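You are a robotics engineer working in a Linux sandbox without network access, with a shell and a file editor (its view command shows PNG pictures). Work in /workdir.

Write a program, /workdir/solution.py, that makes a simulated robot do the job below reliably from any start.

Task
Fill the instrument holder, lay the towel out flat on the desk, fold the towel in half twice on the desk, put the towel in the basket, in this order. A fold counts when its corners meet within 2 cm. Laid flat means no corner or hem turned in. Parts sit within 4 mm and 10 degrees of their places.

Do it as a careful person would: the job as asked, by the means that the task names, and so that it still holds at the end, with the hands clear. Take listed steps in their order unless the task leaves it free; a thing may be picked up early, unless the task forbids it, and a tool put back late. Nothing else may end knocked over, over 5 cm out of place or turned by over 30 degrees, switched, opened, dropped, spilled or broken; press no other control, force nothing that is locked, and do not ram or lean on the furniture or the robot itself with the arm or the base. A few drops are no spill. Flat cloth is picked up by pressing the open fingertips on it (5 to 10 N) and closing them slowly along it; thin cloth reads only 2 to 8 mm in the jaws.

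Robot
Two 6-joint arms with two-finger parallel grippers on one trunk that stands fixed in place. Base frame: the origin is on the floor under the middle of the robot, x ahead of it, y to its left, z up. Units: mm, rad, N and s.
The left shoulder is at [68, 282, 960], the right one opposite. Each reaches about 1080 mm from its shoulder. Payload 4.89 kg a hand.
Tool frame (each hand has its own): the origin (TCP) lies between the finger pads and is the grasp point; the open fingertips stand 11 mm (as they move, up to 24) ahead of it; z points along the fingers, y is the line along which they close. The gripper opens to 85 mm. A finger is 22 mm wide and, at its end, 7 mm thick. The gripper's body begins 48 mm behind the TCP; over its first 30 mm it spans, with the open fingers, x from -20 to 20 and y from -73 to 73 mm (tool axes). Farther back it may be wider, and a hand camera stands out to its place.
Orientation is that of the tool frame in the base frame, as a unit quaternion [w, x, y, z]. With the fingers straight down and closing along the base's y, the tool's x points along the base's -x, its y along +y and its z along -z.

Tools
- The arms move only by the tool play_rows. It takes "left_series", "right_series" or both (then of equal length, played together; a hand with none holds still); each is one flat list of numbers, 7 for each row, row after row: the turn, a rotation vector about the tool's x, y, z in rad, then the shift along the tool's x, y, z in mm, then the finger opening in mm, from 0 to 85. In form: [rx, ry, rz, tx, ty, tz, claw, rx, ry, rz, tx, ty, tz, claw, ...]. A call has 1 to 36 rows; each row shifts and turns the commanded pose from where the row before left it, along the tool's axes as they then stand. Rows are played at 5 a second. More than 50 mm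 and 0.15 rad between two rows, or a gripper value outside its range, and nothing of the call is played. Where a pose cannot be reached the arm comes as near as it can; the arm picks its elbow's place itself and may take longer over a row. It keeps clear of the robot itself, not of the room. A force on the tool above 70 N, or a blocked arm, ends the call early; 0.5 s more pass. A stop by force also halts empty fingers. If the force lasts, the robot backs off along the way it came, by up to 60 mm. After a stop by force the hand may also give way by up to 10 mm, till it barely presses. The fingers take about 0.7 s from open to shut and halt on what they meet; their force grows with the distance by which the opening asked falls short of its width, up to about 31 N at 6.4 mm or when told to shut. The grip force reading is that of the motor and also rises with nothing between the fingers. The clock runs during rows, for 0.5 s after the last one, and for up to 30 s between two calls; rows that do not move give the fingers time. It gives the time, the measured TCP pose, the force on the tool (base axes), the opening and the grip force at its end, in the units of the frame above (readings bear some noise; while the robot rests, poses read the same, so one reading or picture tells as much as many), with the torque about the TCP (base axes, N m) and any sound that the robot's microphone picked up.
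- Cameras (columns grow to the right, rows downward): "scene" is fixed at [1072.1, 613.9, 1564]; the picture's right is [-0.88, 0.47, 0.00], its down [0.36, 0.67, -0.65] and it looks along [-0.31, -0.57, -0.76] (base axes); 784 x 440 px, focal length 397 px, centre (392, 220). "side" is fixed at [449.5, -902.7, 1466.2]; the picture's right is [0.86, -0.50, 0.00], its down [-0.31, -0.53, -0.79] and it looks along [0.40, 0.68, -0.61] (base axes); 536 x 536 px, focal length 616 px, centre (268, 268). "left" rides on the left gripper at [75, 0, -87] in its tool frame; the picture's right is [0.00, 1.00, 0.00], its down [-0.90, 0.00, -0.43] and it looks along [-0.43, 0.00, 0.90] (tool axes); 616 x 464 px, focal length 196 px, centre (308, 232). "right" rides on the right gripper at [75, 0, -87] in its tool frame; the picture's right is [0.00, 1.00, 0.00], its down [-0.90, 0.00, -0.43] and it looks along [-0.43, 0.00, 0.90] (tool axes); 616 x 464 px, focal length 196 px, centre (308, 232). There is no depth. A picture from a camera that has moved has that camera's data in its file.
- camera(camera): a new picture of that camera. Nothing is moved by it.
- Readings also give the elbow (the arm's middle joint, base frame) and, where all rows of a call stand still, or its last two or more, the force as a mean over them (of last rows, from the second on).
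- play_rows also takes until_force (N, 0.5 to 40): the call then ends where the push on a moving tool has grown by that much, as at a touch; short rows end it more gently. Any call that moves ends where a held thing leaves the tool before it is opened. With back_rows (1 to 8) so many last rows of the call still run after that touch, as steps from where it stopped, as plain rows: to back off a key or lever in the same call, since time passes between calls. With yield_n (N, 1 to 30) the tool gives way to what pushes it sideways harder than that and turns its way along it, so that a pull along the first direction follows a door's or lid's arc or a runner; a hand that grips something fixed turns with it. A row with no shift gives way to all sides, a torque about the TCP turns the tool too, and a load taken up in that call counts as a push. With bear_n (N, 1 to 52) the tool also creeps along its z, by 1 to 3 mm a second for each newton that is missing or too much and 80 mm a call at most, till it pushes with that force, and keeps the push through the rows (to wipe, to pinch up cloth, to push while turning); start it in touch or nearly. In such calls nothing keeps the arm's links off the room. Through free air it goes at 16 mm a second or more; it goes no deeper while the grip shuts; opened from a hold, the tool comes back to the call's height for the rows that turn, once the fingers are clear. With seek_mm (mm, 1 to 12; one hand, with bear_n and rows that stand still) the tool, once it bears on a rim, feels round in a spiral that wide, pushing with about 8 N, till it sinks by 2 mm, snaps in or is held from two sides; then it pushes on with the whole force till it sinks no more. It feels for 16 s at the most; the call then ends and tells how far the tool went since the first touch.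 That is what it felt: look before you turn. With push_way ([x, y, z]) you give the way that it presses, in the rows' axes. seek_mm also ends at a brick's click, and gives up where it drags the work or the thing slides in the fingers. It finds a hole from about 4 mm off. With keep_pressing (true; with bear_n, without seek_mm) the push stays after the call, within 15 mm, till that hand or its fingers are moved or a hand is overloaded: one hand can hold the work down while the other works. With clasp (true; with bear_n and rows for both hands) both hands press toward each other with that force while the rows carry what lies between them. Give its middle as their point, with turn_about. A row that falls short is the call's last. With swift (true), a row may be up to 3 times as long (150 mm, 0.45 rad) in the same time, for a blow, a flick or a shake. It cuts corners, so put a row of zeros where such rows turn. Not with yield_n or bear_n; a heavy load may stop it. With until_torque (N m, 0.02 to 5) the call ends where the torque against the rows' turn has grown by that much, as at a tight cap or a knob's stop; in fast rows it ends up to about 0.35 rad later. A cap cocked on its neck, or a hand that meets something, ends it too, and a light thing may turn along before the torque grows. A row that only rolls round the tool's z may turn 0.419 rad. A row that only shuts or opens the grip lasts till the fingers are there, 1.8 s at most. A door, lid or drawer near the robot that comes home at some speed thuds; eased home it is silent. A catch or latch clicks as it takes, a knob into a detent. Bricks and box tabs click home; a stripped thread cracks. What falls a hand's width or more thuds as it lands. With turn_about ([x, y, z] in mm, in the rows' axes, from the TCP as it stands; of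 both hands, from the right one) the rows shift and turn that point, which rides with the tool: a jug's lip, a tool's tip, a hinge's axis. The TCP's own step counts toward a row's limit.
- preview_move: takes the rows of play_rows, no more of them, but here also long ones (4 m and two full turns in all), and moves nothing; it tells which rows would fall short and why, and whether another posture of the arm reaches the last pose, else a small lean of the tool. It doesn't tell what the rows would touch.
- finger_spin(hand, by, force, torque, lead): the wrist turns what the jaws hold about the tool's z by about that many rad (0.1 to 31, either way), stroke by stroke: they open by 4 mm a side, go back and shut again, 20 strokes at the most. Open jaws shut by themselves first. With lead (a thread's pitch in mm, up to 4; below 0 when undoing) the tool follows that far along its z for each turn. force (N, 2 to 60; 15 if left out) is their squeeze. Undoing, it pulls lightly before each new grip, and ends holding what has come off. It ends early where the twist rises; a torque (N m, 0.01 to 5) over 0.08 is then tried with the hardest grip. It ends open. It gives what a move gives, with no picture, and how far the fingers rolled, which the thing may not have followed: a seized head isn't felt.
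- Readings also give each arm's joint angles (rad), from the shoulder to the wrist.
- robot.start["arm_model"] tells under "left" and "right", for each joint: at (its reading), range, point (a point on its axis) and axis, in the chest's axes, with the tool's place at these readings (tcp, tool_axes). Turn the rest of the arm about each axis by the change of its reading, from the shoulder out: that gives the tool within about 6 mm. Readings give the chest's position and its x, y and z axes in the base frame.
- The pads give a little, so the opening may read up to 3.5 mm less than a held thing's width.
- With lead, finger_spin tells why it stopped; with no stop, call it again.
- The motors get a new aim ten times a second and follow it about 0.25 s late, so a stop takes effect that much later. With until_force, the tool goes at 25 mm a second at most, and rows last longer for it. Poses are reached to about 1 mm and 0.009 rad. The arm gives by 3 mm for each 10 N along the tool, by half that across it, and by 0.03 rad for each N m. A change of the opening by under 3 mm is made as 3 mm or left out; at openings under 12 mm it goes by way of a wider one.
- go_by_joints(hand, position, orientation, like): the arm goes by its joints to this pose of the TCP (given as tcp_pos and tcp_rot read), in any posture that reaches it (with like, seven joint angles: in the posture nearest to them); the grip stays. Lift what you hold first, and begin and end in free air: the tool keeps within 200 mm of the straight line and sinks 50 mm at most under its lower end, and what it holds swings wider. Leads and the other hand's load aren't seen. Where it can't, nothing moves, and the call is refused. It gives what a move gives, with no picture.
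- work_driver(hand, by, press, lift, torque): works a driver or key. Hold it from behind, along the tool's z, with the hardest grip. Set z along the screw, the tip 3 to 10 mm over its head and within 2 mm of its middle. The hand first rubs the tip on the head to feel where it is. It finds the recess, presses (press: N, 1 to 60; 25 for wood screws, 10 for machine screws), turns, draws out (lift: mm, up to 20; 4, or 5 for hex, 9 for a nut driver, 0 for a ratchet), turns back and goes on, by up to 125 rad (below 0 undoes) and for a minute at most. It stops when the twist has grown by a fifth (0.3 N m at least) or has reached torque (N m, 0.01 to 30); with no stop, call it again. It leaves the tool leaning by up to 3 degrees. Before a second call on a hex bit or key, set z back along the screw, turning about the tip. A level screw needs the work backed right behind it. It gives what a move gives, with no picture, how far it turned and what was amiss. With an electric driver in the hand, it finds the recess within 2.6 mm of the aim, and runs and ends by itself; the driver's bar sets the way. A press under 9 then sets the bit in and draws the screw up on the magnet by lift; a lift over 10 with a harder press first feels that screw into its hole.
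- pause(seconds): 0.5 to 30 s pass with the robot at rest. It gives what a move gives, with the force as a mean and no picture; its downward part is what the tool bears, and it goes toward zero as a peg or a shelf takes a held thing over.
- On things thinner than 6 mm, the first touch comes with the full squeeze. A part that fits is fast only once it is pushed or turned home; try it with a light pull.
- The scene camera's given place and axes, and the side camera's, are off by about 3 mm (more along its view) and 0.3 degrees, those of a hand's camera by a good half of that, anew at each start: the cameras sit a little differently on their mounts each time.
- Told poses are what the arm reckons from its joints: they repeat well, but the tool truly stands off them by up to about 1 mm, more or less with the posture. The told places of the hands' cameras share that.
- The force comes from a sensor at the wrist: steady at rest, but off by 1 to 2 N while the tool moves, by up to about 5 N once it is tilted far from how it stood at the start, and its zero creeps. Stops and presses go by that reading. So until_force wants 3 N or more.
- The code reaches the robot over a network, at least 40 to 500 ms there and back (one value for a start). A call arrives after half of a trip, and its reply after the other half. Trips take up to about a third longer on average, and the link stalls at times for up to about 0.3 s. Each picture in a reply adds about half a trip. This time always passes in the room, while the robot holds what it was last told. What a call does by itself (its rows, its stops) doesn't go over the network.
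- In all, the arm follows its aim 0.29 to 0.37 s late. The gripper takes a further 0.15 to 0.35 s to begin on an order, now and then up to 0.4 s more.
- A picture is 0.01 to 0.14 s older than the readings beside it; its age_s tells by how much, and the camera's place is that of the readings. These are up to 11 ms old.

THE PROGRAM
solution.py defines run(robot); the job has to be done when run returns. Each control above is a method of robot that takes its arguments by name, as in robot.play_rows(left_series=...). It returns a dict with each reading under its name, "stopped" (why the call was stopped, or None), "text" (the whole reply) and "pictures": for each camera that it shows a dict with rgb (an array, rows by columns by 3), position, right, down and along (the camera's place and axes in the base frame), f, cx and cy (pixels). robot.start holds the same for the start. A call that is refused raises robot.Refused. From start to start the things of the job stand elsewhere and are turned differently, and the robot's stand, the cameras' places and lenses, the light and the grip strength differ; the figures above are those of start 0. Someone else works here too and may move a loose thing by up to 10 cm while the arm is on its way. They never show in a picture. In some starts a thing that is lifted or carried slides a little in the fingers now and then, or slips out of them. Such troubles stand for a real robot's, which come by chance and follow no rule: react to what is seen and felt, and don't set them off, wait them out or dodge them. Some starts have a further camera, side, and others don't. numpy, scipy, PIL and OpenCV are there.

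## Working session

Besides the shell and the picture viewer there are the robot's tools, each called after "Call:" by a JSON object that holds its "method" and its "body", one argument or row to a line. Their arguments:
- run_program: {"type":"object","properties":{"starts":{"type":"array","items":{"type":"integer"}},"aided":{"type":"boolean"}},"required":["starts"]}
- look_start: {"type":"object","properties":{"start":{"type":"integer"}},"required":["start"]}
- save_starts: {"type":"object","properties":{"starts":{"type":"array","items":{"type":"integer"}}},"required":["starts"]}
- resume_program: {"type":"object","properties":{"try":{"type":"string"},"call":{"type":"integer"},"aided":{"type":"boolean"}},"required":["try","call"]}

Start 0 reads:
clock: 0.0
left_tcp_pos: [656.9, 322.1, 1055.1]
left_tcp_rot: [0.0, 0.0, 1.0, 0.0]
left_force: [0.0, 0.0, 0.0]
left_moment: [0.0, 0.0, 0.0]
left_grip_width: 85.1
left_finger_force: 0.2
left_joint angles: [-0.061, 0.25, 0.0, 1.513, 1.763, 1.571, -0.061]
left_elbow: [164.9, 419.0, 1372.0]
right_tcp_pos: [540.6, -290.3, 984.8]
right_tcp_rot: [0.0, -0.001, 1.0, 0.0]
right_force: [0.0, 0.0, 0.0]
right_moment: [0.0, 0.0, 0.0]
right_grip_width: 85.1
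right_finger_force: 0.0
right_joint angles: [-0.01, 0.047, 0.0, 1.937, 1.984, 1.571, -0.01]
right_elbow: [80.0, -413.1, 1385.0]
chest position: [-0.1, -0.1, 959.8]
chest axes: [[1.0, 0.0004, 0.0], [-0.0004, 1.0, 0.0], [0.0, 0.0, 1.0]]
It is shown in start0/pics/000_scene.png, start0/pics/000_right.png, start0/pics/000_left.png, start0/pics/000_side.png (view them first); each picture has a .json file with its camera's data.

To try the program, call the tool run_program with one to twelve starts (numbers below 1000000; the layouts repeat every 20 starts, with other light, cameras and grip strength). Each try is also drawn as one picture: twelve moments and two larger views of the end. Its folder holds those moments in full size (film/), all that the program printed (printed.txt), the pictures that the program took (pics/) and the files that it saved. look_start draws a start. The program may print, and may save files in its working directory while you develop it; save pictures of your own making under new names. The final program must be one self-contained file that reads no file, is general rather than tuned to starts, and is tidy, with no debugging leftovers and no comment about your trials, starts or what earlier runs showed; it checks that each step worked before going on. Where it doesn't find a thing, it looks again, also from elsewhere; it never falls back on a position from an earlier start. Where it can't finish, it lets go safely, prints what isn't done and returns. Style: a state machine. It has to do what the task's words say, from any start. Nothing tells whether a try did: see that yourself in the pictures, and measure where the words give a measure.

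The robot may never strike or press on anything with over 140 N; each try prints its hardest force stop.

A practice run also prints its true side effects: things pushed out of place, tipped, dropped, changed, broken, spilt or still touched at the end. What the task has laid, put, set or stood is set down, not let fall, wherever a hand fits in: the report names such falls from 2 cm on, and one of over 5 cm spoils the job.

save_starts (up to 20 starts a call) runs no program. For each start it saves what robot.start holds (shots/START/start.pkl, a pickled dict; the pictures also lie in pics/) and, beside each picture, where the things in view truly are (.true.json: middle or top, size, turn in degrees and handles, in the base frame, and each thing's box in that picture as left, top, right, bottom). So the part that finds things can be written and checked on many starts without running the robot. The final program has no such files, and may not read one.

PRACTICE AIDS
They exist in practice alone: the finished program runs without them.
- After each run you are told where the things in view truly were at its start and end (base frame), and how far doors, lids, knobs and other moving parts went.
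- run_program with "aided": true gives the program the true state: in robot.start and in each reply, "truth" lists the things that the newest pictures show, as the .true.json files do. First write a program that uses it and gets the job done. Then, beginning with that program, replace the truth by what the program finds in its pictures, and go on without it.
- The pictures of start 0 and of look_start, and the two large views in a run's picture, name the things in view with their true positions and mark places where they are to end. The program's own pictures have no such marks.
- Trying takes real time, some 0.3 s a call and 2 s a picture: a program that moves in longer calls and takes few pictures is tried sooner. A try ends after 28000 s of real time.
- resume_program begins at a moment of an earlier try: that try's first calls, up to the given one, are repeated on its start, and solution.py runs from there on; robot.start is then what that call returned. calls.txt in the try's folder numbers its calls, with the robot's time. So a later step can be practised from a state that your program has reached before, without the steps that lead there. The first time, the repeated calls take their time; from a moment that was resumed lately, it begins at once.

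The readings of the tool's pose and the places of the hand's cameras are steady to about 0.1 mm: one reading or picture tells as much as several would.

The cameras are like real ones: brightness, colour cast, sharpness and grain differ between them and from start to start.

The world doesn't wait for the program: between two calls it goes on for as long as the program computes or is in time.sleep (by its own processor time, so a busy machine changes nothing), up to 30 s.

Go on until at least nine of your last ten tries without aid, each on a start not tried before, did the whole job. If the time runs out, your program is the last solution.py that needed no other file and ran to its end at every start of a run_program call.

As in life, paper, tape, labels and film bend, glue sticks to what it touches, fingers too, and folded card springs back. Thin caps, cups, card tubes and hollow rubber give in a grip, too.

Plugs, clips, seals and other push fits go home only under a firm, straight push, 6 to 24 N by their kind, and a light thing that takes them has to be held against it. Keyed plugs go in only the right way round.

```bash
cd /workdir && ls -laR . | head -60 && for f in start0/pics/*.json; do echo $f; cat $f; echo; done; nproc; free -g; python3 -V
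```

```text
.:
total 16
drwxr-xr-x  4 agent agent 4096 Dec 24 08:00 .
drwxr-xr-x 22 root  root  4096 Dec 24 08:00 ..
drwxr-xr-x  2 agent agent 4096 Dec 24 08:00 pics
drwxr-xr-x  3 agent agent 4096 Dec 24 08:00 start0

./pics:
total 8
drwxr-xr-x 2 agent agent 4096 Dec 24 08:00 .
drwxr-xr-x 4 agent agent 4096 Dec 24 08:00 ..

./start0:
total 12
drwxr-xr-x 3 agent agent 4096 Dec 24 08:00 .
drwxr-xr-x 4 agent agent 4096 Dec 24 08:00 ..
drwxr-xr-x 2 agent agent 4096 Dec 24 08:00 pics

./start0/pics:
total 1652
drwxr-xr-x 2 agent agent   4096 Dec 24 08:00 .
drwxr-xr-x 3 agent agent   4096 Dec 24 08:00 ..
-rw-r--r-- 1 agent agent    189 Jan  1  1970 000_left.json
-rw-r--r-- 1 agent agent 327236 Jan  1  1970 000_left.png
-rw-r--r-- 1 agent agent    192 Jan  1  1970 000_right.json
-rw-r--r-- 1 agent agent 346279 Jan  1  1970 000_right.png
-rw-r--r-- 1 agent agent    196 Jan  1  1970 000_scene.json
-rw-r--r-- 1 agent agent 516103 Jan  1  1970 000_scene.png
-rw-r--r-- 1 agent agent    197 Jan  1  1970 000_side.json
-rw-r--r-- 1 agent agent 467596 Jan  1  1970 000_side.png
start0/pics/000_left.json
{"position": [581.2, 322.6, 1142.6], "right": [0.0, 1.0, -0.0014], "down": [0.9029, 0.0006, 0.4299], "along": [0.4299, -0.0013, -0.9029], "f": 196.1, "cx": 308.0, "cy": 232.0, "age_s": 0.1}
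start0/pics/000_right.json
{"position": [465.6, -291.0, 1072.3], "right": [-0.0015, 1.0, -0.0009], "down": [0.903, 0.0018, 0.4296], "along": [0.4296, -0.0002, -0.903], "f": 196.1, "cx": 308.0, "cy": 232.0, "age_s": 0.1}
start0/pics/000_scene.json
{"position": [1072.1, 613.9, 1564.0], "right": [-0.8818, 0.4716, 0.0], "down": [0.3578, 0.669, -0.6515], "along": [-0.3073, -0.5745, -0.7586], "f": 397.1, "cx": 392.0, "cy": 220.0, "age_s": 0.087}
start0/pics/000_side.json
{"position": [449.5, -902.7, 1466.2], "right": [0.8634, -0.5046, 0.0], "down": [-0.3091, -0.5288, -0.7905], "along": [0.3989, 0.6825, -0.6125], "f": 615.7, "cx": 268.0, "cy": 268.0, "age_s": 0.117}
2
               total        used        free      shared  buff/cache   available
Mem:               3           0           3           0           0           3
Swap:              0           0           0
Python 3.13.15
```

View /workdir/start0/pics/000_scene.png

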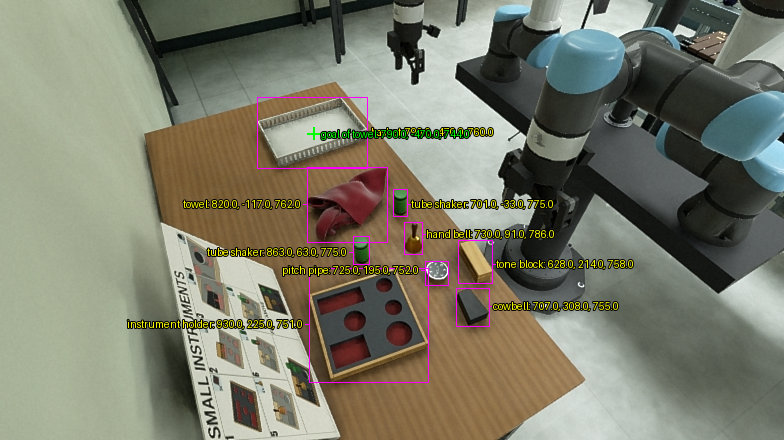

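View /workdir/start0/pics/000_right.png

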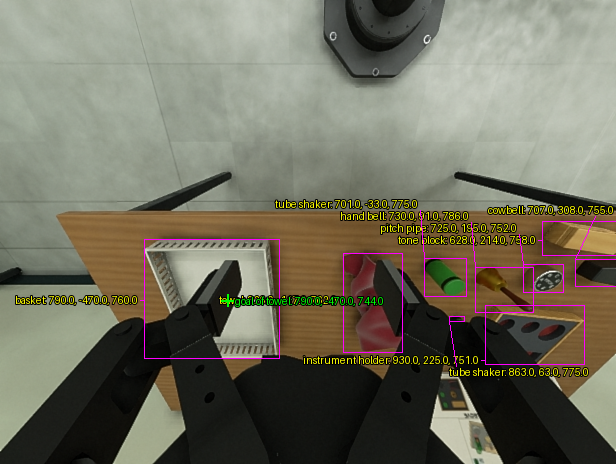

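View /workdir/start0/pics/000_left.png

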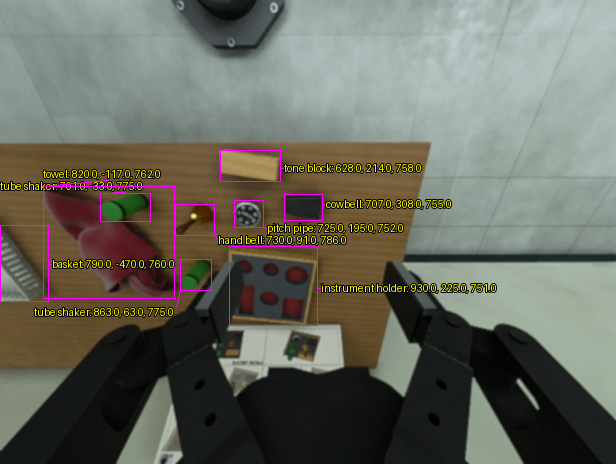

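View /workdir/start0/pics/000_side.png

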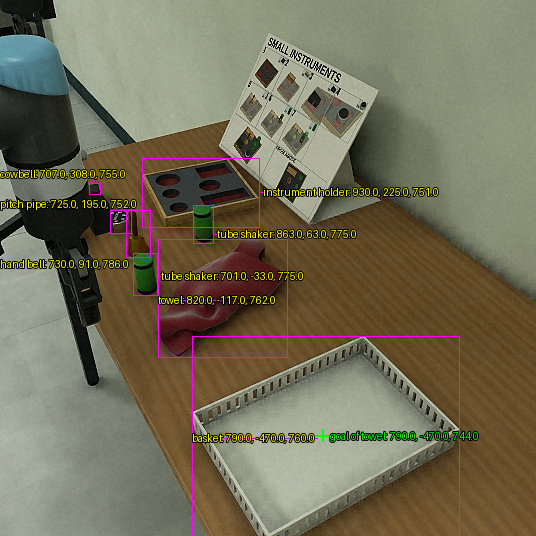

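Call:
{"method": "save_starts", "body": {
  "starts": [0,1,2,3,4,5,6,7,8,9,10,11,12,13,14,15,16,17,18,19]
}}

```text
shots/0: start.pkl, pics/000_scene.true.json, pics/000_right.true.json, pics/000_left.true.json, pics/000_side.true.json
shots/1: start.pkl, pics/000_scene.true.json, pics/000_right.true.json, pics/000_left.true.json, pics/000_side.true.json
shots/2: start.pkl, pics/000_scene.true.json, pics/000_right.true.json, pics/000_left.true.json, pics/000_side.true.json
shots/3: start.pkl, pics/000_scene.true.json, pics/000_right.true.json, pics/000_left.true.json, pics/000_side.true.json
shots/4: start.pkl, pics/000_scene.true.json, pics/000_right.true.json, pics/000_left.true.json, pics/000_side.true.json
shots/5: start.pkl, pics/000_scene.true.json, pics/000_right.true.json, pics/000_left.true.json, pics/000_side.true.json
shots/6: start.pkl, pics/000_scene.true.json, pics/000_right.true.json, pics/000_left.true.json, pics/000_side.true.json
shots/7: start.pkl, pics/000_scene.true.json, pics/000_right.true.json, pics/000_left.true.json, pics/000_side.true.json
shots/8: start.pkl, pics/000_scene.true.json, pics/000_right.true.json, pics/000_left.true.json, pics/000_side.true.json
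shots/9: start.pkl, pics/000_scene.true.json, pics/000_right.true.json, pics/000_left.true.json, pics/000_side.true.json
shots/10: start.pkl, pics/000_scene.true.json, pics/000_right.true.json, pics/000_left.true.json, pics/000_side.true.json
shots/11: start.pkl, pics/000_scene.true.json, pics/000_right.true.json, pics/000_left.true.json, pics/000_side.true.json
shots/12: start.pkl, pics/000_scene.true.json, pics/000_right.true.json, pics/000_left.true.json, pics/000_side.true.json
shots/13: start.pkl, pics/000_scene.true.json, pics/000_right.true.json, pics/000_left.true.json, pics/000_side.true.json
shots/14: start.pkl, pics/000_scene.true.json, pics/000_right.true.json, pics/000_left.true.json, pics/000_side.true.json
shots/15: start.pkl, pics/000_scene.true.json, pics/000_right.true.json, pics/000_left.true.json, pics/000_side.true.json
shots/16: start.pkl, pics/000_scene.true.json, pics/000_right.true.json, pics/000_left.true.json, pics/000_side.true.json
shots/17: start.pkl, pics/000_scene.true.json, pics/000_right.true.json, pics/000_left.true.json, pics/000_side.true.json
shots/18: start.pkl, pics/000_scene.true.json, pics/000_right.true.json, pics/000_left.true.json, pics/000_side.true.json
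shots/19: start.pkl, pics/000_scene.true.json, pics/000_right.true.json, pics/000_left.true.json, pics/000_side.true.json
```

```bash
cd /workdir && ls shots/0 shots/0/pics shots/1/pics; cat shots/0/pics/000_scene.true.json; python3 -c "
import pickle
s=pickle.load(open('shots/0/start.pkl','rb'))
for k,v in s.items():
    if k=='pictures':
        for c,p in v.items(): print(c,{a:(b if a!='rgb' else b.shape) for a,b in p.items()})
    else: print(k,':',v)
"; pip list 2>/dev/null
```

```text
shots/0:
pics
start.pkl

shots/0/pics:
000_left.json
000_left.png
000_left.true.json
000_right.json
000_right.png
000_right.true.json
000_scene.json
000_scene.png
000_scene.true.json
000_side.json
000_side.png
000_side.true.json

shots/1/pics:
000_left.json
000_left.png
000_left.true.json
000_right.json
000_right.png
000_right.true.json
000_scene.json
000_scene.png
000_scene.true.json
000_side.json
000_side.png
000_side.true.json
{"time_s": 0.0, "things": [{"name": "instrument holder", "centre": [930.0, 225.0, 751.0], "size": [212.0, 202.0, 22.0], "yaw": 172.0, "tilt": 0, "foot_top_z": [740.0, 762.0], "box": [309, 268, 428, 382]}, {"name": "tone block", "centre": [628.0, 214.0, 758.0], "size": [100.0, 38.0, 37.0], "yaw": -99.0, "tilt": 0, "foot_top_z": [740.0, 777.0], "box": [458, 240, 492, 283]}, {"name": "cowbell", "centre": [707.0, 308.0, 755.0], "size": [72.0, 50.0, 30.0], "yaw": -95.0, "tilt": 0, "foot_top_z": [740.0, 770.0], "box": [456, 288, 489, 326]}, {"name": "pitch pipe", "centre": [725.0, 195.0, 752.0], "size": [54.0, 54.0, 24.0], "yaw": 58.0, "tilt": 0, "foot_top_z": [740.0, 764.0], "box": [425, 261, 448, 285]}, {"name": "hand bell", "centre": [730.0, 91.0, 786.0], "size": [46.0, 46.0, 92.0], "yaw": 91.0, "tilt": 0, "foot_top_z": [740.0, 832.0], "box": [404, 222, 422, 254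]}, {"name": "tube shaker", "centre": [863.0, 63.0, 775.0], "size": [36.0, 36.0, 70.0], "yaw": 53.0, "tilt": 0, "foot_top_z": [740.0, 810.0], "box": [353, 236, 369, 264]}, {"name": "tube shaker", "centre": [701.0, -33.0, 775.0], "size": [36.0, 36.0, 70.0], "yaw": -143.0, "tilt": 0, "foot_top_z": [740.0, 810.0], "box": [393, 189, 407, 216]}, {"name": "towel", "centre": [820.0, -117.0, 762.0], "corners": [[670.0, -170.0, 778.0], [679.0, -220.0, 743.0], [923.0, -158.0, 769.0], [927.0, -27.0, 747.0]], "top_z": 802.0, "own_corners": [[878.0, -129.0, 743.0], [927.0, -27.0, 747.0], [822.0, -31.0, 746.0], [679.0, -220.0, 743.0]], "lies_open": 0.23, "box": [307, 167, 387, 242]}, {"name": "desk", "top": [940.0, -100.0, 740.0], "size": [1290.0, 690.0], "yaw": -90.0}, {"name": "basket", "top": [790.0, -470.0, 744.0], "size": [202.0, 292.0], "yaw": -90.0}, {"name": "basket", "centre": [790.0, -470.0, 760.0], "size": [210.0, 300.0, 40.0], "yaw": -90.0, "tilt": 0, "foot_top_z": [740.0, 780.0], "box": [257, 97, 367, 168]}]}stopped : None
text : clock: 0.0
left_tcp_pos: [656.9, 322.1, 1055.1]
left_tcp_rot: [0.0, 0.0, 1.0, 0.0]
left_force: [0.0, 0.0, 0.0]
left_moment: [0.0, 0.0, 0.0]
left_grip_width: 85.1
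left_finger_force: 0.2
left_joint angles: [-0.061, 0.25, 0.0, 1.513, 1.763, 1.571, -0.061]
left_elbow: [164.9, 419.0, 1372.0]
right_tcp_pos: [540.6, -290.3, 984.8]
right_tcp_rot: [0.0, -0.001, 1.0, 0.0]
right_force: [0.0, 0.0, 0.0]
right_moment: [0.0, 0.0, 0.0]
right_grip_width: 85.1
right_finger_force: 0.0
right_joint angles: [-0.01, 0.047, 0.0, 1.937, 1.984, 1.571, -0.01]
right_elbow: [80.0, -413.1, 1385.0]
chest position: [-0.1, -0.1, 959.8]
chest axes: [[1.0, 0.0004, 0.0], [-0.0004, 1.0, 0.0], [0.0, 0.0, 1.0]]
clock : 0.0
left_tcp_pos : [656.9, 322.1, 1055.1]
left_tcp_rot : [0.0, 0.0, 1.0, 0.0]
left_force : [0.0, 0.0, 0.0]
left_moment : [0.0, 0.0, 0.0]
left_grip_width : 85.1
left_finger_force : 0.2
left_joint angles : [-0.061, 0.25, 0.0, 1.513, 1.763, 1.571, -0.061]
left_elbow : [164.9, 419.0, 1372.0]
right_tcp_pos : [540.6, -290.3, 984.8]
right_tcp_rot : [0.0, -0.001, 1.0, 0.0]
right_force : [0.0, 0.0, 0.0]
right_moment : [0.0, 0.0, 0.0]
right_grip_width : 85.1
right_finger_force : 0.0
right_joint angles : [-0.01, 0.047, 0.0, 1.937, 1.984, 1.571, -0.01]
right_elbow : [80.0, -413.1, 1385.0]
chest position : [-0.1, -0.1, 959.8]
chest axes : [[1.0, 0.0004, 0.0], [-0.0004, 1.0, 0.0], [0.0, 0.0, 1.0]]
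scene {'position': array([1072.1,  613.9, 1564. ]), 'right': array([-0.8818,  0.4716,  0.    ]), 'down': array([ 0.3578,  0.669 , -0.6515]), 'along': array([-0.3073, -0.5745, -0.7586]), 'f': 397.1, 'cx': 392.0, 'cy': 220.0, 'age_s': 0.087, 'rgb': (440, 784, 3)}
right {'position': array([ 465.6, -291. , 1072.3]), 'right': array([-1.5e-03,  1.0e+00, -9.0e-04]), 'down': array([0.903 , 0.0018, 0.4296]), 'along': array([ 4.296e-01, -2.000e-04, -9.030e-01]), 'f': 196.1, 'cx': 308.0, 'cy': 232.0, 'age_s': 0.1, 'rgb': (464, 616, 3)}
left {'position': array([ 581.2,  322.6, 1142.6]), 'right': array([ 0.    ,  1.    , -0.0014]), 'down': array([9.029e-01, 6.000e-04, 4.299e-01]), 'along': array([ 0.4299, -0.0013, -0.9029]), 'f': 196.1, 'cx': 308.0, 'cy': 232.0, 'age_s': 0.1, 'rgb': (464, 616, 3)}
side {'position': array([ 449.5, -902.7, 1466.2]), 'right': array([ 0.8634, -0.5046,  0.    ]), 'down': array([-0.3091, -0.5288, -0.7905]), 'along': array([ 0.3989,  0.6825, -0.6125]), 'f': 615.7, 'cx': 268.0, 'cy': 268.0, 'age_s': 0.117, 'rgb': (536, 536, 3)}
arm_model : {'left': {'at': [-0.06039, 0.24976, 0.0, 1.51233, 1.76261, 1.57045, -0.06144], 'range': [[-2.96706, 2.96706], [-1.65806, 1.95477], [0.0, 0.0], [0.03491, 2.86234], [-1.15192, 4.76475], [-2.96706, 2.96706], [-3.05433, 3.05433]], 'point': [[60.0, 420.0, 0.0], [68.3, 282.2, 0.0], [68.3, 282.2, 0.0], [165.3, 419.3, 411.8], [549.4, 442.6, 337.2], [557.1, 315.8, 337.2], [657.0, 321.8, 237.3]], 'axis': [[0.0, 0.0, -1.0], [-0.0603, 0.9982, 0.0], [0.0, 0.0, 0.0], [-0.0603, 0.9982, 0.0], [0.0603, -0.9982, 0.0], [0.9982, 0.0603, 0.0004], [-0.0005, 0.0003, 1.0]], 'slides': [False, False, False, False, False, False, False], 'tcp': [657.0, 321.7, 95.2], 'tool_axes': [[-1.0, 0.001, -0.0005], [0.001, 1.0, -0.0003], [0.0005, -0.0003, -1.0]]},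 'right': {'at': [-0.00977, 0.04747, 0.0, 1.93679, 1.98444, 1.57062, -0.0103], 'range': [[-2.96706, 2.96706], [-1.65806, 1.95477], [0.0, 0.0], [0.03491, 2.86234], [-1.15192, 4.76475], [-2.96706, 2.96706], [-3.05433, 3.05433]], 'point': [[60.0, -420.0, 0.0], [61.3, -282.0, 0.0], [61.3, -282.0, 0.0], [80.2, -413.2, 424.5], [439.2, -416.7, 267.0], [440.4, -289.7, 267.0], [540.4, -290.6, 167.0]], 'axis': [[0.0, 0.0, 1.0], [0.0097, 1.0, 0.0], [0.0, 0.0, 0.0], [0.0097, 1.0, 0.0], [-0.0097, -1.0, 0.0], [-1.0, 0.0097, -0.0002], [0.0002, 0.0001, -1.0]], 'slides': [False, False, False, False, False, False, False], 'tcp': [540.4, -290.6, 25.0], 'tool_axes': [[-1.0, -0.0005, -0.0002], [-0.0005, 1.0, 0.0001], [0.0002, 0.0001, -1.0]]}}
```

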